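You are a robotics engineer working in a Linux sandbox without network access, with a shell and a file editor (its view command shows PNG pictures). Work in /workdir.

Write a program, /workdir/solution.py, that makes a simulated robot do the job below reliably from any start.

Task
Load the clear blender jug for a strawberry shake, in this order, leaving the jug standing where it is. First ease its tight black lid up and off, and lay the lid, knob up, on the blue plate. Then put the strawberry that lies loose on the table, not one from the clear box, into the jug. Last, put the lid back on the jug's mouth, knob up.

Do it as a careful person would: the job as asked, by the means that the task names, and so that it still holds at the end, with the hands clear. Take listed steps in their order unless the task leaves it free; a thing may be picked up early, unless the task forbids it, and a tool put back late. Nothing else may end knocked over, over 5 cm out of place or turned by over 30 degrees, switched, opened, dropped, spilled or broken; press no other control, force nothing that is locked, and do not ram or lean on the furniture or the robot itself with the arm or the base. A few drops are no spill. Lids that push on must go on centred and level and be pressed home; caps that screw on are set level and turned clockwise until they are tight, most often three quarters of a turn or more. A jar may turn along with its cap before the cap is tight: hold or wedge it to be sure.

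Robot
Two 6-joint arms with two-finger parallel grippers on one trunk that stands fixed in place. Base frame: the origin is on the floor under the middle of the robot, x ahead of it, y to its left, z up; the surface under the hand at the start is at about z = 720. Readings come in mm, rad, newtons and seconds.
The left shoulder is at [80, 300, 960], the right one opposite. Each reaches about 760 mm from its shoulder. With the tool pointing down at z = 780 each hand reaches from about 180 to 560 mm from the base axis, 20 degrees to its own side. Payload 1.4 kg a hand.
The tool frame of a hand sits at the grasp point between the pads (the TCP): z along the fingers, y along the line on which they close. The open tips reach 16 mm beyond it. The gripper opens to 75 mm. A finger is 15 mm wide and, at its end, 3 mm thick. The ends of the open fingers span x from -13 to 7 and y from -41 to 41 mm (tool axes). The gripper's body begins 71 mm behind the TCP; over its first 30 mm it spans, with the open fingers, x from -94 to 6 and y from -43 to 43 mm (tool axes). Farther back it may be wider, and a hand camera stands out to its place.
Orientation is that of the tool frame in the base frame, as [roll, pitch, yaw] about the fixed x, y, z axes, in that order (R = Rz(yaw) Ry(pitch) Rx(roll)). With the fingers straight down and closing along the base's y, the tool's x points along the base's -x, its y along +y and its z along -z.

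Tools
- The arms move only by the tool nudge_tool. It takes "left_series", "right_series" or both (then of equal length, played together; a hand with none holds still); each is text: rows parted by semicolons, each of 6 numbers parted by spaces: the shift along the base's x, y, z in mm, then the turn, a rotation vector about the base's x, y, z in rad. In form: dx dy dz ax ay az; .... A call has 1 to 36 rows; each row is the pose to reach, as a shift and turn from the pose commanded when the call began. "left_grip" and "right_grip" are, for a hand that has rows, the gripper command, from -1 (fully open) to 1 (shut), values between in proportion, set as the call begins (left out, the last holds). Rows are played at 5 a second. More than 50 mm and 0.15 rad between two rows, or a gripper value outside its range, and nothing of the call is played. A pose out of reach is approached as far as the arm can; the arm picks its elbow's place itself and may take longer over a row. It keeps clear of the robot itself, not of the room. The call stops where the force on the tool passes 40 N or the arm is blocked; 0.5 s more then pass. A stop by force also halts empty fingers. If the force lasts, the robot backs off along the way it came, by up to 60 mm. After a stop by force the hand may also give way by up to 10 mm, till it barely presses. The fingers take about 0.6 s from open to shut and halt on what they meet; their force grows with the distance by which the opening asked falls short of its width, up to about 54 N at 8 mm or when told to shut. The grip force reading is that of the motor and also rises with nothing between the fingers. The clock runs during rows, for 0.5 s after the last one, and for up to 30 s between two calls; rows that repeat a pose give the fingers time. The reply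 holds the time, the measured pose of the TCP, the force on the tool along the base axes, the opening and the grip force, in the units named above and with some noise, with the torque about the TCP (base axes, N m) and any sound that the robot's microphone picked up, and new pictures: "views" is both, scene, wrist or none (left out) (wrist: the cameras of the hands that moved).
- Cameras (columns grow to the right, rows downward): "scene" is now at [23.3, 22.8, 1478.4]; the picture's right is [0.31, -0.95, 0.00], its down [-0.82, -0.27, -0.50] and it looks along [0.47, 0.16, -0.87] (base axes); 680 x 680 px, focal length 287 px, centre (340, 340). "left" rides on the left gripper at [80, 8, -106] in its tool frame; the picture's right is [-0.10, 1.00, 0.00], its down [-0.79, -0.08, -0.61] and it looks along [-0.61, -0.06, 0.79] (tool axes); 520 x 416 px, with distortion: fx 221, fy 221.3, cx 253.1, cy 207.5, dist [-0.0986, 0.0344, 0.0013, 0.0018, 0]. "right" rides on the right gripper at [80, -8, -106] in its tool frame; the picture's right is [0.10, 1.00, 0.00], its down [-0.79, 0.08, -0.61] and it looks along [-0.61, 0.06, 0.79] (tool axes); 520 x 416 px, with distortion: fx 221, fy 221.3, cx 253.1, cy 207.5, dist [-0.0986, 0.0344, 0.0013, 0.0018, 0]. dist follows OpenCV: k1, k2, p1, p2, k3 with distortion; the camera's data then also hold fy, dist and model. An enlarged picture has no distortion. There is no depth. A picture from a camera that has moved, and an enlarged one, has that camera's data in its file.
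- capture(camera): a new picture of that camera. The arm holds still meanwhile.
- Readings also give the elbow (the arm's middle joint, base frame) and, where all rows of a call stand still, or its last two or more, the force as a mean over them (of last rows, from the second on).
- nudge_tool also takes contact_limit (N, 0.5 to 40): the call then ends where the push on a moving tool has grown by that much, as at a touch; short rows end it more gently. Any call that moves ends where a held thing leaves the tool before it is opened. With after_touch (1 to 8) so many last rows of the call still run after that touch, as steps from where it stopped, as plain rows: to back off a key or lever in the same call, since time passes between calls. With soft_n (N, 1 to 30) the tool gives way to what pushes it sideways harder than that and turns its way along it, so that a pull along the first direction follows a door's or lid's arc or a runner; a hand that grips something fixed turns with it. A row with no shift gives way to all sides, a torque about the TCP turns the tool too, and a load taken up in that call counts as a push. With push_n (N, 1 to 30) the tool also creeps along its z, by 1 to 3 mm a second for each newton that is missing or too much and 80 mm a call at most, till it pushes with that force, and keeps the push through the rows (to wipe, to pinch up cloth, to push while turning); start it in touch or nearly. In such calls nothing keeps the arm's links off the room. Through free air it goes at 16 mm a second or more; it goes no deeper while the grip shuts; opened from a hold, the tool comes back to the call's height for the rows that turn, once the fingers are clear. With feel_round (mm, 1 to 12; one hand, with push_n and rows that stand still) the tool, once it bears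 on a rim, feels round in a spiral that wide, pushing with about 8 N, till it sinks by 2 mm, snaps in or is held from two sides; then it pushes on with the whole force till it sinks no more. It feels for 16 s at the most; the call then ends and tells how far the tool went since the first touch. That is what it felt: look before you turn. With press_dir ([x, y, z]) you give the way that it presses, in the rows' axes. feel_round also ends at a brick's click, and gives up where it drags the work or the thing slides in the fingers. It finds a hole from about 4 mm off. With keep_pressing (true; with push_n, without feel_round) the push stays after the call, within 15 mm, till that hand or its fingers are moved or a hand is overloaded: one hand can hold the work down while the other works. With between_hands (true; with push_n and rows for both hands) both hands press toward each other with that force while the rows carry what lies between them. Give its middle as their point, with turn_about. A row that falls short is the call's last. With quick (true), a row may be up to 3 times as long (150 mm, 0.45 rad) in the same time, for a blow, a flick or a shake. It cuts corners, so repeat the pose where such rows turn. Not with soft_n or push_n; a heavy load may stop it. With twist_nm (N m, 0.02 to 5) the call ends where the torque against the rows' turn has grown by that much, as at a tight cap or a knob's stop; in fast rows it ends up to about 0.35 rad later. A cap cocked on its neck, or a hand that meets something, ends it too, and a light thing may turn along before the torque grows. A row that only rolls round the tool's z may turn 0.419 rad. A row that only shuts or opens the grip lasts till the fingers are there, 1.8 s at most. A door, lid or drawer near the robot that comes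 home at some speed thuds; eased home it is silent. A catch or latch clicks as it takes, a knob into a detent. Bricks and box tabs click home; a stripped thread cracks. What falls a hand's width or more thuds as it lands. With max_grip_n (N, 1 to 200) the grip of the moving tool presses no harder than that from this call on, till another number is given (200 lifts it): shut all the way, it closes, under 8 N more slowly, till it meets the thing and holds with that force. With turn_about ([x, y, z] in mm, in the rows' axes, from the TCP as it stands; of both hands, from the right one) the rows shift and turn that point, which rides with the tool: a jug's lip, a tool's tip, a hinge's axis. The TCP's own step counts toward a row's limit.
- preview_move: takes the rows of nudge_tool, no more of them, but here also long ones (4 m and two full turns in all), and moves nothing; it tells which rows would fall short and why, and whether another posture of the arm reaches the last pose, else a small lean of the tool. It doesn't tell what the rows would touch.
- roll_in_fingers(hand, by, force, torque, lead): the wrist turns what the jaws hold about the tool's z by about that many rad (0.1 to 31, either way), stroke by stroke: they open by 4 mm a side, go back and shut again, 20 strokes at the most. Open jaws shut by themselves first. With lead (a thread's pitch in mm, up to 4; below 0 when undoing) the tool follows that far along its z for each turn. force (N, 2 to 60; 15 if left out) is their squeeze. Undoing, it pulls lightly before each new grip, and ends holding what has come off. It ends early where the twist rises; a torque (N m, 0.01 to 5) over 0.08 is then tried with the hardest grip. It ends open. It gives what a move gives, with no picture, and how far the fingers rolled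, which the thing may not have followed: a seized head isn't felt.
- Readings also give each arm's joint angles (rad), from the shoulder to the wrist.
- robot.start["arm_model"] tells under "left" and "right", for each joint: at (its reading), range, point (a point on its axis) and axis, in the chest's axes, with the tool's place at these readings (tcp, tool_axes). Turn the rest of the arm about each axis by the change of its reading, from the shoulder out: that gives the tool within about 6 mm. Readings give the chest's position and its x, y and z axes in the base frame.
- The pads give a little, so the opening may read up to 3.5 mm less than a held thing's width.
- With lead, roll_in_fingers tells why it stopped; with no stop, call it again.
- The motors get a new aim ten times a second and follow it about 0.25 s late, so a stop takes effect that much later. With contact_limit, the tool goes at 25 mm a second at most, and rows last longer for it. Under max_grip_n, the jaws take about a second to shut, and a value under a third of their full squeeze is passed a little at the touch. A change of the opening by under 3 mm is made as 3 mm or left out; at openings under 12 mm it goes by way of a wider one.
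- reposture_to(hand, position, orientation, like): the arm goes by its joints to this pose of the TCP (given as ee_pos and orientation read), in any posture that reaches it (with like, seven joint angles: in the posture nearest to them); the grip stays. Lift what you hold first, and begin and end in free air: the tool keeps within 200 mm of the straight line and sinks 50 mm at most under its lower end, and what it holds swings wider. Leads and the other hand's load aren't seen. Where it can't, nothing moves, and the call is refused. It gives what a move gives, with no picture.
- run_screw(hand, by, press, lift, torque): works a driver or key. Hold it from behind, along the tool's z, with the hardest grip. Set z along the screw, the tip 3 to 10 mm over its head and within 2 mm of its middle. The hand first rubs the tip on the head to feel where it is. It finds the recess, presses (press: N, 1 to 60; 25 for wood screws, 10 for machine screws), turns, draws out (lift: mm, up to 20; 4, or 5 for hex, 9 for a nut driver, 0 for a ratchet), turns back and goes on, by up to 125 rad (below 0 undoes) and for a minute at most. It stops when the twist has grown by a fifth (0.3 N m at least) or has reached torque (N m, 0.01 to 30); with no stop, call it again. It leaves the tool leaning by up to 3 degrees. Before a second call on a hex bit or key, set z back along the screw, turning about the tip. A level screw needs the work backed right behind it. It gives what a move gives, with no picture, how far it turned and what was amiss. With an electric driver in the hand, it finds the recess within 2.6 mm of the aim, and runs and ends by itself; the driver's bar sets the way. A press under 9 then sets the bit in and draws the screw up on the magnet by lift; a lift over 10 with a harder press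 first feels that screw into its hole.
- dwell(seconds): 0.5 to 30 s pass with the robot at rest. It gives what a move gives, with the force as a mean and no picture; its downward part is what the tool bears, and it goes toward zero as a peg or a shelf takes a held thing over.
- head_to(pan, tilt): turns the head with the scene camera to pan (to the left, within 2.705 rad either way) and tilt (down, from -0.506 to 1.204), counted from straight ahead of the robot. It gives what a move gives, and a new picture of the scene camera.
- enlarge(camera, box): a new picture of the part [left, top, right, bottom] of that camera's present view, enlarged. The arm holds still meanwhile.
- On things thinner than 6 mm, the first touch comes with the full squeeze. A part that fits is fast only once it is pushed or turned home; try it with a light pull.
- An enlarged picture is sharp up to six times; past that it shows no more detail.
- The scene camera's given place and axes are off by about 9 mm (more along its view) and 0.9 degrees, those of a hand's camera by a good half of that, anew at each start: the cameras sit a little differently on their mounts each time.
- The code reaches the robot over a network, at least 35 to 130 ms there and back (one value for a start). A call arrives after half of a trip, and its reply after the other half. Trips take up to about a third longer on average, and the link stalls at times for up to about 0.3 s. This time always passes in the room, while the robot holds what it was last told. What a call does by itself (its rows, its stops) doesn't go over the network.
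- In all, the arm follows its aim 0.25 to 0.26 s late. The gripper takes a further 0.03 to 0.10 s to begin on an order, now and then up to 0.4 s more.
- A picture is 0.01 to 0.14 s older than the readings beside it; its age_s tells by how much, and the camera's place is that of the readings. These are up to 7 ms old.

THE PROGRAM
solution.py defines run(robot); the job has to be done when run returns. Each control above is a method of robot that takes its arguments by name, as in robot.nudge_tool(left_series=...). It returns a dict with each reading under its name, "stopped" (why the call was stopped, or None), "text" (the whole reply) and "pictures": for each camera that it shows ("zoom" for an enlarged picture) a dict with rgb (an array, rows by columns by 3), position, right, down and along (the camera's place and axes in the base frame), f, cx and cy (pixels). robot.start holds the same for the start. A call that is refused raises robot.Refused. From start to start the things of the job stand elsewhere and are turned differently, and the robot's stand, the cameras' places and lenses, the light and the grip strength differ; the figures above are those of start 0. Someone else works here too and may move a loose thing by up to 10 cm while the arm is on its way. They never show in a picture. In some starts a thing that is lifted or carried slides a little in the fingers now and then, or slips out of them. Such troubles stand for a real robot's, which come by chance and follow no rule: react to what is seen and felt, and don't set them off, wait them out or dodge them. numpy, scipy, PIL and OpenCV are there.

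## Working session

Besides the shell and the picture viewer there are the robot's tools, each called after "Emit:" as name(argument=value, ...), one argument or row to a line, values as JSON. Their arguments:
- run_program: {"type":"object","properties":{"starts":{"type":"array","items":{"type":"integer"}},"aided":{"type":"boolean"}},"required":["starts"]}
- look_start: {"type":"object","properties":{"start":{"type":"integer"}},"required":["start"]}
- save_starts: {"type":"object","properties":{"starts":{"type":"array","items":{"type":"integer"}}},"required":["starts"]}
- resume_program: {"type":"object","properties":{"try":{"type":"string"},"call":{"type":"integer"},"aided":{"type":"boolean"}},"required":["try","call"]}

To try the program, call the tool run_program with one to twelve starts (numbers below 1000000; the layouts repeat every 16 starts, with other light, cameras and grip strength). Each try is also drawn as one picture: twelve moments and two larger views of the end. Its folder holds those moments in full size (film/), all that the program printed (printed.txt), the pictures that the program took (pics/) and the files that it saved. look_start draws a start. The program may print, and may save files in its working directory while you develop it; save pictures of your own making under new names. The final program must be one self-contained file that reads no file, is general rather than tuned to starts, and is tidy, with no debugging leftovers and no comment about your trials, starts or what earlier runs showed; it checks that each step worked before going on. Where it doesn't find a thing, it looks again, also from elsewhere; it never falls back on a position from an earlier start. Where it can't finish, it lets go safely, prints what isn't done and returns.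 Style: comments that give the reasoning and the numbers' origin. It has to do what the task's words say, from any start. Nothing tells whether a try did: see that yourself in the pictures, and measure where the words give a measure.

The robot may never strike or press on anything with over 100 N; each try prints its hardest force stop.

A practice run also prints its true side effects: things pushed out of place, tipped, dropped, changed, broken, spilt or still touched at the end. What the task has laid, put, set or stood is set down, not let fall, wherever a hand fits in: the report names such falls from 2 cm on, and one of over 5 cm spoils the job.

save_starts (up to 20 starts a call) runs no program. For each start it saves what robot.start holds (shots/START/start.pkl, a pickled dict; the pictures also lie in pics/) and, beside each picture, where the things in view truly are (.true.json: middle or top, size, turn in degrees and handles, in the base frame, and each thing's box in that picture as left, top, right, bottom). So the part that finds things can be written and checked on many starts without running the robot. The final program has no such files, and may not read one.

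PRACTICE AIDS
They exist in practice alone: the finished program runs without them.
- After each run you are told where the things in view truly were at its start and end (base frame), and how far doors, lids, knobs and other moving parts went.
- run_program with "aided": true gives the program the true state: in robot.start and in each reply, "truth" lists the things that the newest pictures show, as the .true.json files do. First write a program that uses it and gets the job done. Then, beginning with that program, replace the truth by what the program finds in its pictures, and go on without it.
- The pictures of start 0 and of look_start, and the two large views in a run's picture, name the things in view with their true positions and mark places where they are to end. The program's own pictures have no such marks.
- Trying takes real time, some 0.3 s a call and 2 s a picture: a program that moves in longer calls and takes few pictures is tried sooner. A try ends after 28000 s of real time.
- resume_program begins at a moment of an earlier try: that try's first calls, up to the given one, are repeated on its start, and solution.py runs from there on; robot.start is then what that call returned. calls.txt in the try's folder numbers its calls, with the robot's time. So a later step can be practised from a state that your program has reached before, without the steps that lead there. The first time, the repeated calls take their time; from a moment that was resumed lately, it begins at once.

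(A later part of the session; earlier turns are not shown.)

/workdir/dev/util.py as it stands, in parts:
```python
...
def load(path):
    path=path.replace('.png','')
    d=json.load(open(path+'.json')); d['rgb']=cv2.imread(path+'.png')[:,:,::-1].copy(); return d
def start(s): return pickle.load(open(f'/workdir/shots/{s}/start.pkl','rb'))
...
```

```bash
cd /workdir; cat > solution.py <<'EOF'
def run(robot):
    t=[robot.start['t']]
    out=open('exp.txt','w')
    def to(a,show=True,rows=2):
        r=robot.nudge_tool(right_series="; ".join(["0 0 0 0 0 0"]*rows),right_grip=1-a/37.5)
        dt=r['t']-t[0]; t[0]=r['t']
        out.write('%.1f>%.1f/%.1f(%.1f)%s '%(a,r['right_gripper_width'],r['right_gripper_force'],dt,'!' if r['stopped'] else ''))
        out.flush()
    for a in range(67,42,-3): to(a)
    out.write('\n')
    for i in range(100):
        to(46); to(43)
        if i%4==3: out.write('\n')
EOF
```

```text
(no output)
```

Emit:
resume_program(
  try="025_start33",
  call=78,
)

```text
start 33: the program ran to its end; ended at 289 s after 209 calls; force stops 0; side effects: strawberry is still touched; picture: runs/031_start33/film.png
truly, at the start (base frame, mm): blender lid middle [518.0, 47.0, 932.0], turned 112.0 degrees; side plate middle [487.0, 416.0, 730.0], turned 113.0 degrees; strawberry middle [615.0, -133.0, 742.0], turned 8.0 degrees; blender jug middle [509.0, 70.0, 823.0], turned 112.0 degrees; dough ball middle [805.0, 282.0, 753.0]; pastry board middle [800.0, 280.0, 728.0], turned -88.0 degrees
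truly, at the end (base frame, mm): blender lid middle [483.0, 424.0, 746.0], turned 157.0 degrees; side plate middle [487.0, 416.0, 730.0], turned 112.0 degrees; strawberry middle [616.0, -132.0, 742.0], turned 9.0 degrees; blender jug middle [509.0, 70.0, 823.0], turned 112.0 degrees; cooling rack middle [870.0, -110.0, 729.0], turned 0.0 degrees; pastry board middle [800.0, 280.0, 728.0], turned -88.0 degrees; dough ball middle [805.0, 282.0, 753.0]
```

```bash
cd /workdir; cat runs/031_start33/exp.txt
```

```text
67.0>67.0/0.0(1.0) 64.0>64.0/0.1(0.9) 61.0>61.1/0.1(1.0) 58.0>57.8/0.1(1.0) 55.0>54.8/0.2(0.9) 52.0>51.8/0.0(1.5) 49.0>48.8/0.1(1.0) 46.0>45.9/0.1(0.9) 43.0>43.2/2.7(1.0) 
46.0>46.2/0.1(1.0) 43.0>42.2/4.6(1.4)! 46.0>46.2/0.0(0.9) 43.0>42.2/5.4(1.0) 46.0>46.2/0.0(1.0) 43.0>42.6/4.7(1.0)! 46.0>46.5/0.0(0.9) 43.0>42.2/3.8(0.9)! 
46.0>46.5/0.0(0.9) 43.0>42.2/4.3(1.1)! 46.0>46.5/0.1(1.0) 43.0>42.2/4.5(1.0)! 46.0>46.2/0.0(1.0) 43.0>42.6/3.8(0.9)! 46.0>45.5/0.1(1.0) 43.0>43.2/2.5(1.0)! 
46.0>46.2/0.0(1.0) 43.0>42.2/4.2(0.9)! 46.0>46.5/0.0(1.0) 43.0>42.6/4.5(1.0)! 46.0>45.5/0.1(0.9) 43.0>42.6/3.7(1.0)! 46.0>45.5/0.0(0.9) 43.0>43.2/2.8(1.0) 
46.0>46.2/0.1(1.0) 43.0>42.2/4.9(1.0)! 46.0>46.2/0.0(0.9) 43.0>42.2/4.5(1.0)! 46.0>46.5/0.0(0.9) 43.0>42.2/4.2(1.0)! 46.0>46.5/0.0(0.9) 43.0>42.6/3.7(1.0)! 
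46.0>45.9/0.0(1.0) 43.0>43.2/3.3(0.9) 46.0>46.2/0.1(1.0) 43.0>42.6/4.0(0.9)! 46.0>45.5/0.1(1.0) 43.0>43.2/3.0(1.0)! 46.0>46.2/0.0(1.0) 43.0>42.2/5.5(1.0)! 
46.0>46.2/0.1(0.9) 43.0>42.2/4.8(0.9)! 46.0>46.5/0.1(1.0) 43.0>42.2/4.4(1.0) 46.0>46.2/0.1(0.9) 43.0>42.2/4.7(0.9)! 46.0>46.5/0.1(1.0) 43.0>42.2/5.5(0.9) 
46.0>46.2/0.1(1.0) 43.0>42.6/4.6(0.9)! 46.0>45.5/0.0(1.0) 43.0>43.2/2.7(1.1)! 46.0>46.2/0.1(1.0) 43.0>42.6/4.4(0.9)! 46.0>45.5/0.1(1.0) 43.0>43.2/3.1(1.0)! 
46.0>46.2/0.1(1.0) 43.0>42.6/4.7(1.0)! 46.0>45.5/0.1(0.9) 43.0>43.2/2.9(1.4)! 46.0>46.2/0.1(0.9) 43.0>42.6/4.9(0.9)! 46.0>45.5/0.1(1.0) 43.0>42.6/3.9(1.0)! 
46.0>45.5/0.0(0.9) 43.0>42.6/3.7(1.0)! 46.0>45.5/0.0(0.9) 43.0>43.2/2.7(1.0) 46.0>46.2/0.0(1.0) 43.0>42.2/4.8(0.9)! 46.0>46.5/0.0(1.0) 43.0>42.6/4.3(0.9)! 
46.0>45.5/0.1(1.0) 43.0>43.2/2.8(1.1)! 46.0>46.2/0.0(0.9) 43.0>42.6/4.3(1.0)! 46.0>45.5/0.1(1.0) 43.0>43.2/3.1(0.9) 46.0>46.2/0.0(1.5) 43.0>42.6/5.0(0.9)! 
46.0>45.5/0.0(1.0) 43.0>43.2/3.1(1.1)! 46.0>46.2/0.2(0.9) 43.0>42.2/5.5(1.1)! 46.0>46.2/0.0(0.9) 43.0>42.2/5.8(1.0)! 46.0>46.2/0.0(0.9) 43.0>42.2/5.4(1.0)! 
46.0>46.2/0.1(1.0) 43.0>42.6/4.1(0.9)! 46.0>45.5/0.1(1.0) 43.0>43.2/3.4(1.0) 46.0>46.2/0.0(0.9) 43.0>42.6/4.0(0.9)! 46.0>45.5/0.0(1.0) 43.0>43.2/3.4(1.0) 
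46.0>46.2/0.1(0.9) 43.0>42.2/5.3(1.1)! 46.0>46.2/0.0(0.9) 43.0>42.2/4.8(0.9)! 46.0>46.2/0.1(1.0) 43.0>42.6/4.4(1.0)! 46.0>45.5/0.1(1.0) 43.0>43.2/2.8(1.1)! 
46.0>46.2/0.3(1.0) 43.0>42.2/5.4(1.0)! 46.0>46.2/0.1(0.9) 43.0>42.2/5.5(1.1)! 46.0>46.2/0.1(0.9) 43.0>42.2/5.4(1.0)! 46.0>46.2/0.1(0.9) 43.0>42.2/5.2(1.0)! 
46.0>46.2/0.1(1.0) 43.0>42.2/4.9(1.0)! 46.0>46.2/0.1(0.9) 43.0>42.2/5.1(1.0)! 46.0>46.5/0.1(0.9) 43.0>42.2/4.7(0.9)! 46.0>46.5/0.0(1.0) 43.0>42.6/5.0(0.9)! 
46.0>45.5/0.0(1.0) 43.0>43.2/3.5(1.1)! 46.0>46.2/0.0(0.9) 43.0>42.2/4.9(1.0)! 46.0>46.5/0.0(0.9) 43.0>42.2/4.3(0.9)! 46.0>46.5/0.1(1.0) 43.0>42.6/3.7(1.0)! 
46.0>45.5/0.0(1.0) 43.0>43.2/3.0(1.1)! 46.0>46.2/0.2(0.9) 43.0>42.2/4.8(1.0)! 46.0>46.2/0.1(1.0) 43.0>42.2/5.5(1.0)! 46.0>46.2/0.0(0.9) 43.0>42.2/4.7(0.9)! 
46.0>46.5/0.1(1.0) 43.0>42.6/4.1(1.0)! 46.0>45.5/0.0(1.0) 43.0>43.2/2.8(0.9) 46.0>46.2/0.1(1.0) 43.0>42.2/4.9(0.9)! 46.0>46.5/0.1(0.9) 43.0>42.2/5.0(0.9)! 
46.0>46.5/0.1(1.0) 43.0>42.6/4.6(1.0)! 46.0>45.5/0.1(0.9) 43.0>43.2/3.1(1.0)! 46.0>46.2/0.1(1.0) 43.0>42.2/4.9(1.0)! 46.0>46.5/0.2(1.0) 43.0>42.2/5.2(0.9)! 
46.0>46.2/0.0(0.9) 43.0>42.2/4.5(0.9)! 46.0>46.5/0.0(1.0) 43.0>42.6/4.4(1.0)! 46.0>45.5/0.0(1.0) 43.0>43.2/2.8(1.1)! 46.0>46.2/0.0(0.9) 43.0>42.6/4.2(0.9)! 
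46.0>45.5/0.1(1.5) 43.0>43.2/2.8(1.0) 46.0>46.2/0.0(0.9) 43.0>42.2/5.0(1.0)! 46.0>46.2/0.0(0.9) 43.0>42.6/4.9(1.0)! 46.0>46.5/0.1(0.9) 43.0>42.6/4.3(1.0)! 
46.0>45.5/0.0(1.0) 43.0>43.2/2.7(1.0) 46.0>46.2/0.1(0.9) 43.0>42.6/4.4(0.9)! 46.0>45.5/0.1(1.0) 43.0>43.2/3.5(1.0) 46.0>46.2/0.0(0.9) 43.0>42.2/5.8(1.0)! 
46.0>46.2/0.1(1.0) 43.0>42.6/4.5(1.0)! 46.0>45.5/0.0(1.0) 43.0>42.6/4.0(1.0)! 46.0>45.9/0.1(0.9) 43.0>43.2/2.9(1.0) 46.0>46.2/0.1(1.0) 43.0>42.6/4.4(1.0)! 
46.0>45.5/0.0(1.0) 43.0>42.6/4.2(1.0)! 46.0>45.9/0.2(0.9) 43.0>43.2/2.3(1.0) 46.0>46.2/0.0(1.0) 43.0>42.6/5.0(1.0)! 46.0>45.5/0.1(0.9) 43.0>43.2/2.4(1.0)! 
46.0>46.2/0.1(1.0) 43.0>42.6/4.8(1.0)! 46.0>45.5/0.1(0.9) 43.0>43.2/3.2(1.0) 46.0>46.2/0.0(1.0) 43.0>42.6/4.4(1.0)! 46.0>45.5/0.1(0.9) 43.0>43.2/2.9(1.0) 
```

```bash
cd /workdir; cat > solution.py <<'EOF'
def run(robot):
    t=[robot.start['t']]
    out=open('exp.txt','w')
    def to(a,show=True,rows=2):
        r=robot.nudge_tool(right_series="; ".join(["0 0 0 0 0 0"]*rows),right_grip=1-a/37.5)
        dt=r['t']-t[0]; t[0]=r['t']
        out.write('%.1f>%.1f/%.1f(%.1f)%s '%(a,r['right_gripper_width'],r['right_gripper_force'],dt,'!' if r['stopped'] else ''))
        out.flush()
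    for a in range(67,42,-3): to(a)
    out.write('\n')
    for i in range(25):
        for a in (50.5,47.5,44.5,41.5,49,46,43): to(a)
        out.write('\n')
EOF
```

```text
(no output)
```

Emit:
resume_program(
  try="025_start33",
  call=78,
)

```text
start 33: the program ran to its end; ended at 272 s after 184 calls; force stops 0; side effects: strawberry broken; picture: runs/032_start33/film.png
truly, at the start (base frame, mm): blender lid middle [518.0, 47.0, 932.0], turned 112.0 degrees; side plate middle [487.0, 416.0, 730.0], turned 113.0 degrees; strawberry middle [615.0, -133.0, 742.0], turned 8.0 degrees; blender jug middle [509.0, 70.0, 823.0], turned 112.0 degrees; dough ball middle [805.0, 282.0, 753.0]; pastry board middle [800.0, 280.0, 728.0], turned -88.0 degrees
truly, at the end (base frame, mm): blender lid middle [483.0, 424.0, 746.0], turned 157.0 degrees; side plate middle [487.0, 416.0, 730.0], turned 112.0 degrees; strawberry middle [615.0, -132.0, 742.0], turned 9.0 degrees; blender jug middle [509.0, 70.0, 823.0], turned 112.0 degrees; cooling rack middle [870.0, -110.0, 729.0], turned 0.0 degrees; pastry board middle [800.0, 280.0, 728.0], turned -88.0 degrees; dough ball middle [805.0, 282.0, 753.0]
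```

```bash
cd /workdir; cat runs/032_start33/exp.txt
```

```text
67.0>67.0/0.0(0.9) 64.0>64.0/0.1(1.0) 61.0>61.1/0.1(1.0) 58.0>57.8/0.0(0.9) 55.0>54.8/0.1(1.0) 52.0>51.8/0.1(1.5) 49.0>48.8/0.0(1.0) 46.0>45.9/0.1(0.9) 43.0>43.2/2.2(1.0) 
50.5>50.2/0.1(1.2) 47.5>47.2/0.4(0.9) 44.5>44.6/0.8(1.0) 41.5>41.9/0.0(1.4)! 49.0>48.8/0.0(1.1) 46.0>45.9/0.1(1.0) 43.0>42.9/0.0(1.0) 
50.5>50.8/0.0(1.2) 47.5>47.9/0.1(0.9) 44.5>44.9/0.0(1.0) 41.5>41.9/0.1(1.0) 49.0>48.8/0.0(1.1) 46.0>45.9/0.0(1.0) 43.0>42.9/0.0(1.0) 
50.5>50.8/0.1(1.1) 47.5>47.9/0.0(1.0) 44.5>44.9/0.1(1.0) 41.5>41.9/0.0(0.9) 49.0>48.8/0.1(1.0) 46.0>45.9/0.0(1.0) 43.0>42.9/0.1(0.9) 
50.5>50.8/0.0(1.0) 47.5>47.9/0.0(1.0) 44.5>44.9/0.1(1.0) 41.5>41.9/0.1(0.9) 49.0>48.8/0.0(1.0) 46.0>45.9/0.1(1.0) 43.0>42.9/0.2(1.0) 
50.5>50.8/0.0(1.1) 47.5>47.9/0.0(1.0) 44.5>44.9/0.1(0.9) 41.5>41.9/0.2(1.0) 49.0>48.8/0.1(1.0) 46.0>45.9/0.0(1.0) 43.0>42.9/0.1(0.9) 
50.5>50.8/0.2(1.2) 47.5>47.9/0.0(0.9) 44.5>44.9/0.0(1.0) 41.5>41.9/0.1(1.1) 49.0>48.8/0.0(1.2) 46.0>45.9/0.0(1.0) 43.0>42.9/0.1(1.0) 
50.5>50.8/0.1(1.1) 47.5>47.9/0.0(1.0) 44.5>44.9/0.0(1.0) 41.5>41.9/0.1(0.9) 49.0>48.8/0.1(1.2) 46.0>45.9/0.0(0.9) 43.0>42.9/0.0(1.6) 
50.5>50.8/0.0(1.1) 47.5>47.9/0.1(1.0) 44.5>44.9/0.1(0.9) 41.5>41.9/0.0(1.0) 49.0>48.8/0.1(1.2) 46.0>45.9/0.0(0.9) 43.0>42.9/0.1(1.0) 
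50.5>50.8/0.0(1.2) 47.5>47.9/0.1(0.9) 44.5>44.9/0.1(1.0) 41.5>41.9/0.0(1.0) 49.0>48.8/0.0(1.1) 46.0>45.9/0.0(1.0) 43.0>42.9/0.0(1.0) 
50.5>50.8/0.0(1.1) 47.5>47.9/0.0(1.0) 44.5>44.9/0.1(1.0) 41.5>41.9/0.1(1.0) 49.0>48.8/0.0(1.1) 46.0>45.9/0.0(1.0) 43.0>42.9/0.0(1.0) 
50.5>50.8/0.0(1.1) 47.5>47.9/0.1(1.0) 44.5>44.9/0.0(1.0) 41.5>41.9/0.0(0.9) 49.0>48.8/0.0(1.0) 46.0>45.9/0.1(1.0) 43.0>42.9/0.0(0.9) 
50.5>50.8/0.1(1.0) 47.5>47.9/0.2(1.0) 44.5>44.9/0.0(0.9) 41.5>41.9/0.1(1.5) 49.0>48.8/0.2(1.2) 46.0>45.9/0.0(0.9) 43.0>42.9/0.0(1.0) 
50.5>50.8/0.1(1.2) 47.5>47.9/0.0(0.9) 44.5>44.9/0.0(1.0) 41.5>41.9/0.0(1.0) 49.0>48.8/0.0(1.1) 46.0>45.9/0.1(1.0) 43.0>42.9/0.1(1.0) 
50.5>50.8/0.0(1.1) 47.5>47.9/0.0(1.0) 44.5>44.9/0.1(1.0) 41.5>41.9/0.0(0.9) 49.0>48.8/0.0(1.0) 46.0>45.9/0.0(1.0) 43.0>42.9/0.0(0.9) 
50.5>50.8/0.0(1.0) 47.5>47.9/0.1(1.0) 44.5>44.9/0.1(0.9) 41.5>41.9/0.0(1.0) 49.0>48.8/0.0(1.2) 46.0>45.9/0.0(0.9) 43.0>42.9/0.1(1.0) 
50.5>50.8/0.1(1.5) 47.5>47.9/0.0(1.0) 44.5>44.9/0.1(1.0) 41.5>41.9/0.1(0.9) 49.0>48.8/0.1(1.3) 46.0>45.9/0.1(1.0) 43.0>42.9/0.0(0.9) 
50.5>50.8/0.0(1.0) 47.5>47.9/0.0(1.0) 44.5>44.9/0.0(0.9) 41.5>41.9/0.0(1.0) 49.0>48.8/0.0(1.2) 46.0>45.9/0.1(1.0) 43.0>42.9/0.0(1.0) 
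50.5>50.8/0.0(1.1) 47.5>47.9/0.1(1.0) 44.5>44.9/0.1(1.0) 41.5>41.9/0.1(0.9) 49.0>48.8/0.1(1.2) 46.0>45.9/0.0(1.0) 43.0>42.9/0.1(0.9) 
50.5>50.8/0.0(1.0) 47.5>47.9/0.0(0.9) 44.5>44.9/0.1(1.0) 41.5>41.9/0.1(1.0) 49.0>48.8/0.0(1.1) 46.0>45.9/0.0(1.0) 43.0>42.9/0.0(1.0) 
50.5>50.8/0.1(1.2) 47.5>47.9/0.1(0.9) 44.5>44.9/0.1(1.0) 41.5>41.9/0.1(1.0) 49.0>48.8/0.1(0.9) 46.0>45.9/0.0(1.0) 43.0>42.9/0.0(0.9) 
50.5>50.8/0.1(1.2) 47.5>47.9/0.3(1.0) 44.5>44.9/0.1(0.9) 41.5>41.9/0.0(1.0) 49.0>48.8/0.0(1.2) 46.0>45.9/0.1(0.9) 43.0>42.9/0.0(1.0) 
50.5>50.8/0.2(1.2) 47.5>47.9/0.1(1.0) 44.5>44.9/0.2(0.9) 41.5>41.9/0.0(1.0) 49.0>48.8/0.1(1.0) 46.0>45.9/0.1(0.9) 43.0>42.9/0.2(1.0) 
50.5>50.8/0.1(1.0) 47.5>47.9/0.0(0.9) 44.5>44.9/0.1(1.0) 41.5>41.9/0.0(1.0) 49.0>48.8/0.1(1.1) 46.0>45.9/0.1(1.0) 43.0>42.9/0.0(1.0) 
50.5>50.8/0.0(1.1) 47.5>47.9/0.1(1.0) 44.5>44.9/0.1(1.0) 41.5>41.9/0.0(0.9) 49.0>48.8/0.0(1.2) 46.0>45.9/0.1(1.0) 43.0>42.9/0.1(0.9) 
50.5>50.8/0.1(1.0) 47.5>47.9/0.2(1.0) 44.5>44.9/0.2(0.9) 41.5>41.9/0.1(1.0) 49.0>48.8/0.0(1.4) 46.0>45.9/0.1(0.9) 43.0>42.9/0.0(1.0) 
```

```bash
cd /workdir; cat > solution.py <<'EOF'
import pickle
def run(robot):
    rec=[]
    s=[1]
    def to(a):
        s[0]=-s[0]
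        r=robot.nudge_tool(left_series="%g 0 0 0 0 0"%(0.2*s[0]),left_grip=1-a/37.5)
        x=[(r['t'],r['left_gripper_width'],r['left_gripper_force'])]
        for i in range(2 if abs(r['left_gripper_width']-a)>0.7 else 1):
            r=robot.dwell(seconds=0.5)
            x.append((r['t'],r['left_gripper_width'],r['left_gripper_force']))
        rec.append((a,x))
    for rep in range(6):
        a=70
        while a>20: to(a); a-=3
        a=70
        while a>20: to(a); a-=4.5
    for rep in range(6):
        a=70
        while a>20: to(a); a-=4.5
    pickle.dump(rec,open('exp.pkl','wb'))
EOF
```

```text
(no output)
```

Emit:
resume_program(
  try="025_start33",
  call=78,
)

```text
start 33: the program ran to its end; ended at 589 s after 492 calls; force stops 0; side effects: none; picture: runs/033_start33/film.png
truly, at the start (base frame, mm): blender lid middle [518.0, 47.0, 932.0], turned 112.0 degrees; side plate middle [487.0, 416.0, 730.0], turned 113.0 degrees; strawberry middle [615.0, -133.0, 742.0], turned 8.0 degrees; blender jug middle [509.0, 70.0, 823.0], turned 112.0 degrees; dough ball middle [805.0, 282.0, 753.0]; pastry board middle [800.0, 280.0, 728.0], turned -88.0 degrees
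truly, at the end (base frame, mm): blender lid middle [483.0, 424.0, 746.0], turned 157.0 degrees; side plate middle [487.0, 416.0, 730.0], turned 112.0 degrees; strawberry middle [615.0, -133.0, 742.0], turned 8.0 degrees; blender jug middle [509.0, 70.0, 823.0], turned 112.0 degrees; cooling rack middle [870.0, -110.0, 729.0], turned 0.0 degrees; pastry board middle [800.0, 280.0, 728.0], turned -88.0 degrees; dough ball middle [805.0, 282.0, 753.0]
```

```bash
cd /workdir; python3 - <<'EOF'
import pickle
R=pickle.load(open('runs/033_start33/exp.pkl','rb'))
pa,px=R[0]
line=''
for a,x in R[1:]:
    if a==70: print(line); line=''
    else:
        line+=' %.1f'%(x[0][1]-a)+''.join('/%.1f'%(y[1]-a) for y in x[1:] if abs(y[1]-x[0][1])>0.1)+('(%.1f)'%(x[0][0]-px[-1][0]) if x[0][0]-px[-1][0]>0.95 else '')
    pa,px=a,x
print(line)
EOF
```

```text
 0.0 0.0 0.1(1.2) 0.1 0.1(1.3) 0.1(1.2) -0.2(1.3) -0.1 -0.1(1.2) -0.1 0.0 0.0 0.0(1.3) 0.1(1.3) 0.1 0.1(1.2)
 0.2 -0.3 0.3 -0.5 0.0 -0.4 0.1 -0.3(1.0) 0.2 -0.2 0.0
 0.3 0.4 0.4(1.3) 0.4(1.3) 0.4(1.3) 0.1(1.2) 0.2(1.3) 0.2 0.2(1.2) 0.3(1.3) 0.3(1.3) 0.3(1.2) 0.4(1.3) 0.4 0.4(1.2) 0.4
 -0.2 0.1 -0.4 0.1(1.0) -0.3 0.2(1.1) -0.2(1.0) 0.3(1.0) -0.5 0.1 -0.4
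 0.0 0.0(1.3) 0.1(1.2) -0.2(1.3) -0.2(1.3) -0.2(1.3) -0.2 -0.1(1.2) -0.1(1.3) -0.1(1.3) 0.0(1.3) 0.0 0.0 0.1(1.2) -0.2(1.3) -0.2
 0.2 -0.3(1.0) 0.3 -0.5 0.0(1.0) -0.4(1.2) 0.1 -0.3 0.2(1.0) -0.2 0.0
 0.3(1.3) 0.4(1.2) 0.4(1.3) 0.4 0.4(1.3) 0.5(1.3) 0.5 0.5 0.6(1.3) 0.3(1.3) 0.3 0.3(1.2) 0.4(1.3) 0.4 0.4(1.2) 0.4(1.3)
 -0.5 0.1(1.0) -0.4 0.1(1.0) -0.3 0.2(1.0) -0.5(1.0) 0.0 -0.5(1.0) 0.1(1.0) -0.4
 0.0(1.3) 0.0(1.3) 0.1(1.2) -0.2(1.3) -0.2 -0.2(1.2) -0.2(1.3) -0.1 -0.1(1.2) -0.1(1.3) 0.0 0.0 0.0(1.2) 0.1 -0.2 -0.2(1.2)
 -0.2(1.0) 0.4 -0.1 0.5(1.0) 0.0 0.6 0.1 0.6(1.0) -0.1 0.4 0.0
 0.3 0.4(1.3) 0.4(1.3) 0.4(1.3) 0.4 0.1(1.3) 0.2(1.3) 0.2(1.2) 0.2(1.3) 0.3(1.3) 0.3(1.2) 0.3(1.3) 0.4 0.4 0.4(1.3) 0.4(1.2)
 -0.2 0.1 -0.4 0.1 -0.3 0.2 -0.2(1.0) 0.3(1.0) -0.5 0.1 -0.4(1.0)
 -0.2 0.1 -0.4 0.1(1.0) -0.3 0.2 -0.2 0.3 -0.5 0.1(1.0) -0.4
 0.5 0.1 0.3(1.0) -0.2 0.4(1.0) -0.1 0.4 0.0 0.5 -0.2 0.3
 0.2 -0.3(1.3) 0.3 -0.2 0.4(1.0) -0.4 0.1 -0.3 0.2(1.0) -0.2 0.3
 -0.2(1.0) 0.4 -0.1 0.1 -0.3 0.2 -0.2 0.3 -0.1 0.4 0.0
 -0.5 0.1 -0.4 0.1 -0.3(1.0) 0.2 -0.5 0.0(1.0) -0.5 0.1 -0.4
 -0.5 0.1(1.0) -0.4 0.1 -0.3 0.2 -0.5 0.0(1.0) -0.5(1.0) 0.1(1.0) -0.4
```

```bash
cd /workdir; cat > solution.py <<'EOF'
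def run(robot):
    t=[robot.start['t']]
    out=open('exp.txt','w')
    def to(a,show=True,rows=2):
        r=robot.nudge_tool(right_series="; ".join(["0 0 0 0 0 0"]*rows),right_grip=1-a/37.5)
        dt=r['t']-t[0]; t[0]=r['t']
        if show: out.write('%.1f>%.1f/%.1f(%.1f)%s '%(a,r['right_gripper_width'],r['right_gripper_force'],dt,'!' if r['stopped'] else ''))
        out.flush()
        return r['right_gripper_force']
    for a in range(67,50,-3): to(a,False)
    for end,n in ((44.5,12),(44,12),(43.5,12),(43,8),(42.5,12),(42,12),(41.5,12),(41,12)):
        for i in range(n):
            to(end+6,False); to(end+3,False); f=to(end)
            if f<0.4 and end<44.2: return
        out.write('\n')
EOF
```

```text
(no output)
```

Emit:
resume_program(
  try="025_start33",
  call=78,
)

```text
start 33: the program ran to its end; ended at 130 s after 45 calls; force stops 0; side effects: strawberry broken; picture: runs/034_start33/film.png
truly, at the start (base frame, mm): blender lid middle [518.0, 47.0, 932.0], turned 112.0 degrees; side plate middle [487.0, 416.0, 730.0], turned 113.0 degrees; strawberry middle [615.0, -133.0, 742.0], turned 8.0 degrees; blender jug middle [509.0, 70.0, 823.0], turned 112.0 degrees; dough ball middle [805.0, 282.0, 753.0]; pastry board middle [800.0, 280.0, 728.0], turned -88.0 degrees
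truly, at the end (base frame, mm): blender lid middle [483.0, 424.0, 746.0], turned 157.0 degrees; side plate middle [487.0, 416.0, 730.0], turned 112.0 degrees; strawberry middle [615.0, -133.0, 742.0], turned 9.0 degrees; blender jug middle [509.0, 70.0, 823.0], turned 112.0 degrees; cooling rack middle [870.0, -110.0, 729.0], turned 0.0 degrees; pastry board middle [800.0, 280.0, 728.0], turned -88.0 degrees; dough ball middle [805.0, 282.0, 753.0]
```

```bash
cd /workdir; cat runs/034_start33/exp.txt
```

```text
44.5>42.6/3.5(1.0) 44.5>44.9/0.0(1.5) 44.5>44.6/0.0(0.9) 44.5>44.6/0.2(1.0) 44.5>44.6/0.5(0.9) 44.5>44.6/0.0(1.0) 44.5>44.2/0.1(0.9) 44.5>44.2/0.0(0.9) 44.5>44.2/0.1(0.9) 44.5>43.9/0.1(0.9) 44.5>43.9/0.1(0.9) 44.5>44.9/0.1(0.9) 
44.0>43.6/0.2(0.9) 
```

```bash
cd /workdir; sed -i 's/right_grip=1-a\/37.5)/right_grip=1-a\/37.5,max_grip_n=4)/' solution.py; cat solution.py | head -6
```

```text
def run(robot):
    t=[robot.start['t']]
    out=open('exp.txt','w')
    def to(a,show=True,rows=2):
        r=robot.nudge_tool(right_series="; ".join(["0 0 0 0 0 0"]*rows),right_grip=1-a/37.5,max_grip_n=4)
        dt=r['t']-t[0]; t[0]=r['t']
```

Emit:
resume_program(
  try="025_start33",
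  call=78,
)

```text
start 33: the program ran to its end; ended at 140 s after 54 calls; force stops 0; side effects: strawberry broken; picture: runs/035_start33/film.png
truly, at the start (base frame, mm): blender lid middle [518.0, 47.0, 932.0], turned 112.0 degrees; side plate middle [487.0, 416.0, 730.0], turned 113.0 degrees; strawberry middle [615.0, -133.0, 742.0], turned 8.0 degrees; blender jug middle [509.0, 70.0, 823.0], turned 112.0 degrees; dough ball middle [805.0, 282.0, 753.0]; pastry board middle [800.0, 280.0, 728.0], turned -88.0 degrees
truly, at the end (base frame, mm): blender lid middle [483.0, 424.0, 746.0], turned 157.0 degrees; side plate middle [487.0, 416.0, 730.0], turned 112.0 degrees; strawberry middle [615.0, -133.0, 742.0], turned 6.0 degrees; blender jug middle [509.0, 70.0, 823.0], turned 112.0 degrees; cooling rack middle [870.0, -110.0, 729.0], turned 0.0 degrees; pastry board middle [800.0, 280.0, 728.0], turned -88.0 degrees; dough ball middle [805.0, 282.0, 753.0]
```

```bash
cd /workdir; cat runs/035_start33/exp.txt; grep -l max_grip runs/*/solution.py | head -30
```

```text
44.5>43.2/1.9(0.9) 44.5>43.6/1.6(0.9) 44.5>44.6/0.9(0.9) 44.5>44.9/0.6(1.0) 44.5>44.6/0.8(0.9) 44.5>43.9/1.4(1.0) 44.5>44.2/1.0(0.9) 44.5>44.2/1.0(0.9) 44.5>44.2/1.0(1.0) 44.5>44.2/0.8(0.9) 44.5>43.6/2.3(0.9) 44.5>44.6/1.1(1.0) 
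44.0>43.9/2.2(0.9) 44.0>43.2/2.4(0.9) 44.0>44.2/1.0(1.5) 44.0>43.6/0.0(1.5) runs/008_start14/solution.py
runs/009_start2/solution.py
runs/010_start0/solution.py
runs/010_start1/solution.py
runs/010_start12/solution.py
runs/010_start5/solution.py
runs/010_start7/solution.py
runs/010_start9/solution.py
runs/011_start0/solution.py
runs/011_start2/solution.py
runs/011_start4/solution.py
runs/011_start9/solution.py
runs/012_start1/solution.py
runs/012_start3/solution.py
runs/012_start5/solution.py
runs/012_start6/solution.py
runs/013_start1/solution.py
runs/013_start5/solution.py
runs/014_start1/solution.py
runs/015_start1/solution.py
runs/016_start16/solution.py
runs/016_start17/solution.py
runs/016_start18/solution.py
runs/016_start19/solution.py
runs/016_start20/solution.py
runs/016_start21/solution.py
runs/016_start22/solution.py
runs/016_start23/solution.py
runs/016_start24/solution.py
runs/016_start25/solution.py
```

```bash
cd /workdir; python3 - <<'EOF'
import pickle,glob
for d in sorted(glob.glob('runs/025_*')):
    L=pickle.load(open(d+'/log.pkl','rb'))
    for i,(n,k,r) in enumerate(L):
        if n=='nudge_tool' and abs((1-k.get('right_grip',9))*37.5-67)<0.01: print(d[9:],i-1,end='; ');break
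EOF
cat > solution.py <<'EOF'
def run(robot):
    t=[robot.start['t']]
    out=open('exp.txt','w')
    def to(a,show=True,rows=2):
        r=robot.nudge_tool(right_series="; ".join(["0 0 0 0 0 0"]*rows),right_grip=1-a/37.5)
        dt=r['t']-t[0]; t[0]=r['t']
        if show: out.write('%.1f/%.1f%s%s '%(r['right_gripper_width'],r['right_gripper_force'],'(%.1f)'%dt if dt>1.15 else '','!' if r['stopped'] else ''))
        out.flush()
        return r['right_gripper_force']
    for a in range(67,50,-3): to(a,False)
    for end,n in ((43,20),(43.5,20),(44,20),(44.5,20),(45,20),(42.5,20),(42,20),(41.5,20)):
        out.write('%.1f: '%end)
        for i in range(n):
            to(end+6,False); to(end+3,False); f=to(end)
            if f<0.3 and end<44.6: return
        out.write('\n')
EOF
```

```text
start17 73; start20 77; start30 77; start32 75; start33 78; start34 75; start35 75; start36 72; start37 74; start38 75; start39 77; start40 75; 
```

Emit:
resume_program(
  try="025_start17",
  call=73,
)

```text
start 17: the program ran to its end; ended at 99 s after 15 calls; force stops 0; side effects: strawberry broken; picture: runs/036_start17/film.png
truly, at the start (base frame, mm): blender lid middle [518.0, 47.0, 932.0], turned 112.0 degrees; side plate middle [487.0, 416.0, 730.0], turned 113.0 degrees; strawberry middle [615.0, -133.0, 742.0], turned 8.0 degrees; blender jug middle [509.0, 70.0, 823.0], turned 112.0 degrees; dough ball middle [805.0, 282.0, 753.0]; pastry board middle [800.0, 280.0, 728.0], turned -88.0 degrees
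truly, at the end (base frame, mm): blender lid middle [485.0, 416.0, 746.0], turned 152.0 degrees; side plate middle [487.0, 416.0, 730.0], turned 112.0 degrees; strawberry middle [615.0, -132.0, 742.0], turned 8.0 degrees; blender jug middle [509.0, 70.0, 823.0], turned 112.0 degrees; cooling rack middle [870.0, -110.0, 729.0], turned 0.0 degrees; pastry board middle [800.0, 280.0, 728.0], turned -88.0 degrees
```

Emit:
resume_program(
  try="025_start36",
  call=72,
)

```text
start 36: the program ran to its end; ended at 96 s after 24 calls; force stops 0; side effects: strawberry is still touched; picture: runs/037_start36/film.png
truly, at the start (base frame, mm): blender lid middle [479.0, -52.0, 932.0], turned 179.0 degrees; side plate middle [438.0, 142.0, 730.0], turned 86.0 degrees; strawberry middle [544.0, -308.0, 742.0], turned 131.0 degrees; blender jug middle [454.0, -51.0, 823.0], turned 179.0 degrees; dough ball middle [755.0, 232.0, 753.0]; pastry board middle [750.0, 230.0, 728.0], turned -88.0 degrees
truly, at the end (base frame, mm): blender lid middle [432.0, 138.0, 746.0], turned -165.0 degrees; side plate middle [438.0, 142.0, 730.0], turned 86.0 degrees; strawberry middle [551.0, -320.0, 735.0], turned 106.0 degrees; blender jug middle [454.0, -51.0, 823.0], turned 179.0 degrees; cooling rack middle [820.0, -160.0, 729.0], turned 0.0 degrees
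```

Emit:
resume_program(
  try="025_start39",
  call=77,
)

```text
start 39: the program ran to its end; ended at 128 s after 39 calls; force stops 0; side effects: strawberry broken; picture: runs/038_start39/film.png
truly, at the start (base frame, mm): blender lid middle [476.0, 27.0, 932.0], turned -2.0 degrees; side plate middle [463.0, 307.0, 730.0], turned -32.0 degrees; strawberry middle [380.0, -167.0, 742.0], turned -34.0 degrees; blender jug middle [501.0, 26.0, 823.0], turned -2.0 degrees; dough ball middle [755.0, 232.0, 753.0]; pastry board middle [750.0, 230.0, 728.0], turned -88.0 degrees
truly, at the end (base frame, mm): blender lid middle [458.0, 305.0, 746.0], turned 32.0 degrees; side plate middle [463.0, 307.0, 730.0], turned -32.0 degrees; strawberry middle [378.0, -168.0, 742.0], turned -36.0 degrees; blender jug middle [501.0, 26.0, 823.0], turned -2.0 degrees; cooling rack middle [820.0, -160.0, 729.0], turned 0.0 degrees
```

```bash
cd /workdir; for d in runs/036* runs/037* runs/038*; do echo; echo $d; cat $d/exp.txt; done
```

```text
runs/036_start17
43.0: 43.7/2.9 43.3/3.7(1.2) 42.9/0.1(1.5)! 
runs/037_start36
43.0: 43.3/2.3 42.2/4.7! 42.0/5.7! 43.3/2.9 41.4/4.2 42.6/0.0 
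runs/038_start39
43.0: 43.6/3.5 43.4/3.4 42.3/6.8! 42.1/6.4! 41.9/7.2(1.2)! 43.4/2.9 42.1/6.2! 43.0/3.3(1.2)! 40.9/7.8(1.2)! 43.0/1.5(1.5) 42.4/0.0(1.7) 
```

```bash
cd /workdir; python3 - <<'EOF'
import pickle,glob,os
for d in sorted(glob.glob('runs/0[012]*')):
    if not os.path.exists(d+'/log.pkl'): continue
    try: L=pickle.load(open(d+'/log.pkl','rb'))
    except Exception: continue
    out=[];tp=0
    for i,(n,k,r) in enumerate(L):
        if n=='nudge_tool' and 'right_grip' in k and ('max_grip_n' in k or out) and len(out)<9:
            if 'max_grip_n' in k and k['max_grip_n']<100 or out:
                out.append('%.0f,%s,r%d>%.1f/%.1f(%.1f)'%((1-k['right_grip'])*37.5,k.get('max_grip_n'),len(k['right_series'].split(';')),r['right_gripper_width'],r['right_gripper_force'],r['t']-tp))
        tp=r.get('t',tp)
    if out: print(d[5:],' '.join(out))
EOF
for d in runs/02[0-4]*; do echo $d; head -c 700 $d/printed.txt; done
```

```text
008_start14 0,5,r9>37.0/6.9(4.7) 64,None,r5>64.0/0.1(2.0)
012_start3 0,5.0,r4>43.0/3.9(3.5) 57,None,r4>57.0/0.1(1.5) 75,None,r11>75.0/0.1(2.8)
012_start5 0,5.0,r4>41.5/3.9(3.6) 56,None,r4>55.8/0.1(1.6) 75,None,r13>75.0/0.1(3.2)
012_start6 0,5.0,r4>40.8/8.1(3.4) 55,None,r4>54.6/0.0(1.5) 75,None,r10>74.6/0.1(2.6)
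016_start16 0,5.0,r4>40.9/8.9(3.4) 55,None,r4>55.0/0.2(1.6) 75,None,r12>75.0/0.1(3.2)
016_start18 0,5.0,r4>40.6/7.8(3.2) 55,None,r4>54.7/0.0(1.5) 75,None,r15>74.7/0.0(3.6) 75,None,r1>74.7/0.0(0.9) 75,None,r1>74.7/0.0(0.8)
016_start19 0,5.0,r4>42.9/4.1(3.3) 57,None,r4>56.9/0.0(1.6) 75,None,r11>74.9/0.0(2.8)
016_start20 0,5.0,r4>48.9/3.7(2.9) 61,None,r4>61.5/0.2(1.6) 75,None,r11>74.4/0.0(2.8)
016_start21 0,5.0,r4>41.3/4.3(3.5) 55,None,r4>55.4/0.0(1.6) 75,None,r13>74.9/0.0(3.2)
016_start22 0,5.0,r4>43.0/4.0(3.3) 57,None,r4>57.0/0.0(1.6) 75,None,r10>74.9/0.1(2.6)
016_start23 0,5.0,r4>39.4/5.9(4.0) 53,None,r4>53.2/0.0(1.8) 75,None,r13>75.0/0.0(3.2)
016_start24 0,5.0,r4>41.0/9.0(3.4) 55,None,r4>55.1/0.0(1.6) 75,None,r12>75.1/0.1(3.0)
016_start25 0,5.0,r4>41.4/5.8(3.9) 55,None,r4>55.4/0.1(2.1) 75,None,r9>74.5/0.1(2.4)
016_start26 0,5.0,r4>37.4/18.8(3.6) 70,None,r4>70.1/0.0(1.6) 75,None,r10>74.9/0.1(2.7) 70,None,r13>69.1/0.0(4.1) 70,None,r8>69.1/0.1(2.1) 75,None,r12>74.9/0.1(3.1) 70,None,r12>69.1/0.1(3.8) 70,None,r8>69.1/0.1(2.2) 0,5.0,r4>36.5/3.6(3.7)
016_start27 0,5.0,r4>40.8/7.4(3.2) 55,None,r4>54.8/0.0(1.8) 75,None,r11>74.8/0.1(2.8)
runs/020_start30
runs/021_start30
runs/022_start30
runs/023_start30
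runs/024_start30
52 {} t 87.6 w 52.5 F 0.1 [-2.5, 0.3, 1.7] 
55.2 {} t 88.6 w 55.4 F 0.0 [-3.4, -0.4, 1.9] 
51.5 {} t 89.6 w 51.4 F 0.1 [-4.0, 0.7, 2.3] 
54.7 {} t 90.5 w 54.4 F 0.1 [-2.5, 0.6, 1.5] 
51 {} t 91.5 w 51.4 F 0.3 [-0.9, 0.7, 1.0] 
54.2 {} t 92.5 w 54.4 F 0.0 [-1.2, 0.8, 2.3] 
50.5 {} t 93.5 w 50.4 F 0.5 [0.0, 0.6, 2.1] 
53.7 {} t 94.5 w 53.3 F 0.2 [-1.1, -0.5, 1.5] 
50 {} t 95.5 w 48.3 F 4.6 [1.9, -0.9, 1.9] 
53.2 {} t 96.7 w 53.3 F 0.1 [1.5, 0.4, 2.1] 
49.5 {} t 97.7 w 49.4 F 0.3 [-3.3, 0.8, 2.4] 
52.7 {} t 98.6 w 52.5 F 0.0 [1.8, -0.9, 2.4] 
49 {} t 99.6 w 49.4 F 0.5 [2.6, -0.3, 1.9] 
52.2 {} t 100.6 w 52.5 F 0.1 [-1.4, 1.1, 3.8] 
48 {} t 101.6 w 46.8 F 4.5 [-1.7, -0.1, 2.5]  the held thing le
```

```bash
cd /workdir; for d in runs/02[0-4]*; do echo $d; sed -n 1,30p $d/solution.py | head -c 900; cat $d/*.txt | grep -v " s " | head -c 900; done; ls runs/016_start16; grep -h "broken" -r runs/*/*.txt | head
```

```text
runs/020_start30
def run(robot): pass
runs/021_start30
def run(robot): pass
runs/022_start30
def run(robot): pass
runs/023_start30
def run(robot): pass
runs/024_start30
Z="0 0 0 0 0 0"
def run(robot):
    def g(op,n=2,**k):
        r=robot.nudge_tool(right_series=";".join([Z]*n),right_grip=max(-1,min(1,1-2*op/75)),**k)
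        print(op,k,'t',r['t'],'w',r['right_gripper_width'],'F',r['right_gripper_force'],r['right_wrist_force'],(r['stopped'] or '')[30:60])
        return r['right_gripper_force']
    for op in (52,51.5,51,50.5,50,49.5,49,48,47):
        g(op); g(op+3.2)
    g(70)
52 {} t 87.6 w 52.5 F 0.1 [-2.5, 0.3, 1.7] 
55.2 {} t 88.6 w 55.4 F 0.0 [-3.4, -0.4, 1.9] 
51.5 {} t 89.6 w 51.4 F 0.1 [-4.0, 0.7, 2.3] 
54.7 {} t 90.5 w 54.4 F 0.1 [-2.5, 0.6, 1.5] 
51 {} t 91.5 w 51.4 F 0.3 [-0.9, 0.7, 1.0] 
54.2 {} t 92.5 w 54.4 F 0.0 [-1.2, 0.8, 2.3] 
50.5 {} t 93.5 w 50.4 F 0.5 [0.0, 0.6, 2.1] 
53.7 {} t 94.5 w 53.3 F 0.2 [-1.1, -0.5, 1.5] 
50 {} t 95.5 w 48.3 F 4.6 [1.9, -0.9, 1.9] 
53.2 {} t 96.7 w 53.3 F 0.1 [1.5, 0.4, 2.1] 
49.5 {} t 97.7 w 49.4 F 0.3 [-3.3, 0.8, 2.4] 
52.7 {} t 98.6 w 52.5 F 0.0 [1.8, -0.9, 2.4] 
49 {} t 99.6 w 49.4 F 0.5 [2.6, -0.3, 1.9] 
52.2 {} t 100.6 w 52.5 F 0.1 [-1.4, 1.1, 3.8] 
48 {} t 101.6 w 46.8 F 4.5 [-1.7, -0.1, 2.5]  the held thing left the tool;
51.2 {} t 102.8 w 50.8 F 0.1 [-1.0, 0.1, -0.2] 
47 {} t 103.8 w 47.2 F 2.6 [-0.5, 0.4, -0.3] 
50.2 {} t 104.8 w 50.4 F 0.1 [0.8, 0.6, 0.9] 
70 {} t 106.0 w 70.3 F 0.0 [0.2, 0.6, 0.7] 
calls.txt
film
film.png
log.pkl
log.txt
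pics
printed.txt
solution.py
```

```bash
cd /workdir; cat > solution.py <<'EOF'
def run(robot):
    t=[robot.start['t']]
    out=open('exp.txt','w')
    def to(a,show=True,rows=2,**k):
        r=robot.nudge_tool(right_series="; ".join(["0 0 0 0 0 0"]*rows),right_grip=1-a/37.5,**k)
        dt=r['t']-t[0]; t[0]=r['t']
        if show: out.write('%.1f/%.1f%s%s '%(r['right_gripper_width'],r['right_gripper_force'],'(%.1f)'%dt if dt>1.15 else '','!' if r['stopped'] else ''))
        out.flush()
        return r['right_gripper_force']
    for m in (1,1.5,2,3):
        out.write('%.1f: '%m)
        for i in range(15):
            to(55+i*0.4,False); f=to(0,max_grip_n=m,rows=3)
        out.write('\n')
EOF
```

```text
(no output)
```

Emit:
resume_program(
  try="025_start17",
  call=73,
)

```text
start 17: the program ran to its end; ended at 291 s after 120 calls; force stops 0; side effects: strawberry broken; strawberry is still touched; picture: runs/039_start17/film.png
truly, at the start (base frame, mm): blender lid middle [518.0, 47.0, 932.0], turned 112.0 degrees; side plate middle [487.0, 416.0, 730.0], turned 113.0 degrees; strawberry middle [615.0, -133.0, 742.0], turned 8.0 degrees; blender jug middle [509.0, 70.0, 823.0], turned 112.0 degrees; dough ball middle [805.0, 282.0, 753.0]; pastry board middle [800.0, 280.0, 728.0], turned -88.0 degrees
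truly, at the end (base frame, mm): blender lid middle [485.0, 416.0, 746.0], turned 152.0 degrees; side plate middle [487.0, 416.0, 730.0], turned 112.0 degrees; strawberry middle [614.0, -133.0, 742.0], turned 7.0 degrees; blender jug middle [509.0, 70.0, 823.0], turned 112.0 degrees; cooling rack middle [870.0, -110.0, 729.0], turned 0.0 degrees; pastry board middle [800.0, 280.0, 728.0], turned -88.0 degrees
```

Emit:
resume_program(
  try="025_start39",
  call=77,
)

```text
start 39: the program ran to its end; ended at 321 s after 120 calls; force stops 0; side effects: strawberry broken; strawberry is still touched; picture: runs/040_start39/film.png
truly, at the start (base frame, mm): blender lid middle [476.0, 27.0, 932.0], turned -2.0 degrees; side plate middle [463.0, 307.0, 730.0], turned -32.0 degrees; strawberry middle [380.0, -167.0, 742.0], turned -34.0 degrees; blender jug middle [501.0, 26.0, 823.0], turned -2.0 degrees; dough ball middle [755.0, 232.0, 753.0]; pastry board middle [750.0, 230.0, 728.0], turned -88.0 degrees
truly, at the end (base frame, mm): blender lid middle [458.0, 305.0, 746.0], turned 32.0 degrees; side plate middle [463.0, 307.0, 730.0], turned -32.0 degrees; strawberry middle [364.0, -163.0, 735.0], turned -24.0 degrees; blender jug middle [501.0, 26.0, 823.0], turned -2.0 degrees; cooling rack middle [820.0, -160.0, 729.0], turned 0.0 degrees
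```

```bash
cd /workdir; for d in runs/039* runs/040*; do echo; echo $d; cat $d/exp.txt; done
```

```text
runs/039_start17
1.0: 45.2/1.2(1.8) 45.2/0.5(1.8) 43.7/2.8(2.1) 43.7/2.6(2.0) 44.1/2.0(2.0) 44.5/1.7(2.0) 44.5/1.5(2.0) 44.9/1.4(2.0) 44.9/0.5(2.0) 43.7/3.4(2.3) 44.1/2.3(2.0) 43.7/2.6(2.2) 44.9/0.5(2.2) 44.9/0.9(2.2) 43.7/2.8(2.6) 
1.5: 43.3/3.8(1.8) 44.1/2.8(2.0) 43.7/3.6(2.0) 44.9/1.2(2.0) 44.9/1.2(2.0) 44.5/1.7(2.0) 41.7/16.1(1.8) 42.9/2.2(2.0) 43.3/1.9(2.2) 43.7/1.4(2.2) 42.9/2.7(2.2) 43.3/1.8(2.2) 42.1/3.8(2.4) 42.1/3.4(2.2) 40.2/13.9(2.3) 
2.0: 39.4/16.6(2.0) 40.2/3.8(2.2) 41.3/1.8(2.2) 39.4/8.1(2.0) 39.8/3.2(2.2) 38.2/4.1(2.7) 39.0/3.4(2.5) 39.8/2.4(2.4) 39.8/2.1(2.4) 40.2/1.3(2.4) 39.0/3.7(2.7) 38.6/3.9(2.4) 39.4/2.7(2.6) 39.8/2.4(2.6) 40.2/1.7(2.8) 
3.0: 38.6/4.7(2.0) 37.4/19.6(2.2) 38.2/3.7(2.5) 39.0/1.7(2.2) 36.3/17.7(2.2) 37.1/5.1(2.6) 37.4/4.4(2.4) 37.8/2.4(2.4) 37.4/3.9(2.4) 37.8/3.0(2.4) 36.3/7.0(3.2) 37.4/2.9(2.7) 36.7/4.1(2.8) 37.1/3.5(2.6) 37.1/3.7(2.8) 

runs/040_start39
1.0: 45.1/1.0(2.1) 42.8/3.6(2.0) 43.2/2.4(2.0) 43.4/1.7(2.1) 43.6/1.7(2.0) 43.9/0.7(2.0) 44.1/1.0(2.0) 42.6/3.0(2.2) 43.0/2.2(2.2) 43.4/1.2(2.2) 43.6/1.7(2.2) 43.8/1.4(2.3) 43.9/1.0(2.2) 39.8/15.3(3.0) 38.4/6.9(3.0) 
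1.5: 34.4/12.6(3.0) 34.4/4.5(2.6) 34.4/4.6(2.4) 34.9/2.0(2.6) 36.0/1.5(2.7) 35.2/2.2(2.6) 34.4/5.2(2.6) 34.8/2.9(2.8) 34.5/3.8(2.8) 34.4/4.6(2.8) 34.9/2.9(2.9) 32.9/3.8(3.4) 34.6/1.7(2.8) 34.0/3.0(3.1) 32.2/19.8(2.9) 
2.0: 33.4/1.8(2.6) 33.8/2.4(2.6) 34.0/1.6(2.7) 32.9/3.7(2.8) 33.3/2.7(2.6) 33.6/1.9(2.7) 33.1/3.4(2.8) 33.4/2.5(2.8) 32.5/4.9(2.9) 33.9/1.5(2.8) 31.3/5.4(3.3) 32.2/4.1(3.0) 32.1/4.9(3.1) 32.7/3.2(3.0) 33.0/2.1(3.0) 
3.0: 30.8/20.2(2.7) 31.3/4.6(2.9) 31.8/2.6(2.9) 31.5/3.7(2.8) 31.9/2.5(2.8) 32.2/2.4(2.8) 30.3/21.9(2.9) 30.8/5.1(3.0) 31.3/3.4(3.0) 31.0/4.3(3.0) 31.6/2.8(3.0) 31.9/1.7(3.0) 30.0/22.0(3.0) 30.4/5.1(3.2) 30.4/5.2(3.2) 
```

```bash
cd /workdir; cat > solution.py <<'EOF'
def run(robot):
    t=[robot.start['t']]; w=[70]
    out=open('exp.txt','w')
    def to(a,show=True,rows=2,**k):
        r=robot.nudge_tool(right_series="; ".join(["0 0 0 0 0 0"]*rows),right_grip=1-a/37.5,**k)
        dt=r['t']-t[0]; t[0]=r['t']; f=r['right_gripper_force']
        if show and (f>0.6 or r['right_gripper_width']<45): out.write('%.1f>%.1f/%.1f%s%s '%(w[0],r['right_gripper_width'],f,'(%.1f)'%dt if dt>1.15 else '','!' if r['stopped'] else ''))
        w[0]=r['right_gripper_width']
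        out.flush()
        return f
    for i in range(50):
        to(51.5+(i*0.7)%3,False)
        while to(w[0]-2.0)<0.8 and w[0]>42: pass
        out.write('| ' if i%6<5 else '\n')
        if w[0]<40: return
EOF
```

```text
(no output)
```

Emit:
resume_program(
  try="025_start17",
  call=73,
)

```text
start 17: the program did not end by itself; ended at 35297 s after 34743 calls; force stops 0; side effects: none; picture: runs/041_start17/film.png
truly, at the start (base frame, mm): blender lid middle [518.0, 47.0, 932.0], turned 112.0 degrees; side plate middle [487.0, 416.0, 730.0], turned 113.0 degrees; strawberry middle [615.0, -133.0, 742.0], turned 8.0 degrees; blender jug middle [509.0, 70.0, 823.0], turned 112.0 degrees; dough ball middle [805.0, 282.0, 753.0]; pastry board middle [800.0, 280.0, 728.0], turned -88.0 degrees
truly, at the end (base frame, mm): blender lid middle [485.0, 416.0, 746.0], turned 152.0 degrees; side plate middle [487.0, 416.0, 730.0], turned 112.0 degrees; strawberry middle [614.0, -131.0, 742.0], turned 9.0 degrees; blender jug middle [509.0, 70.0, 823.0], turned 112.0 degrees; cooling rack middle [870.0, -110.0, 729.0], turned 0.0 degrees; pastry board middle [800.0, 280.0, 728.0], turned -88.0 degrees
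```

Emit:
resume_program(
  try="025_start39",
  call=77,
)

```text
start 39: the program ran to its end; ended at 246 s after 148 calls; force stops 0; side effects: strawberry broken; picture: runs/042_start39/film.png
truly, at the start (base frame, mm): blender lid middle [476.0, 27.0, 932.0], turned -2.0 degrees; side plate middle [463.0, 307.0, 730.0], turned -32.0 degrees; strawberry middle [380.0, -167.0, 742.0], turned -34.0 degrees; blender jug middle [501.0, 26.0, 823.0], turned -2.0 degrees; dough ball middle [755.0, 232.0, 753.0]; pastry board middle [750.0, 230.0, 728.0], turned -88.0 degrees
truly, at the end (base frame, mm): blender lid middle [458.0, 305.0, 746.0], turned 32.0 degrees; side plate middle [463.0, 307.0, 730.0], turned -32.0 degrees; strawberry middle [378.0, -167.0, 742.0], turned -37.0 degrees; blender jug middle [501.0, 26.0, 823.0], turned -2.0 degrees; cooling rack middle [820.0, -160.0, 729.0], turned 0.0 degrees
```

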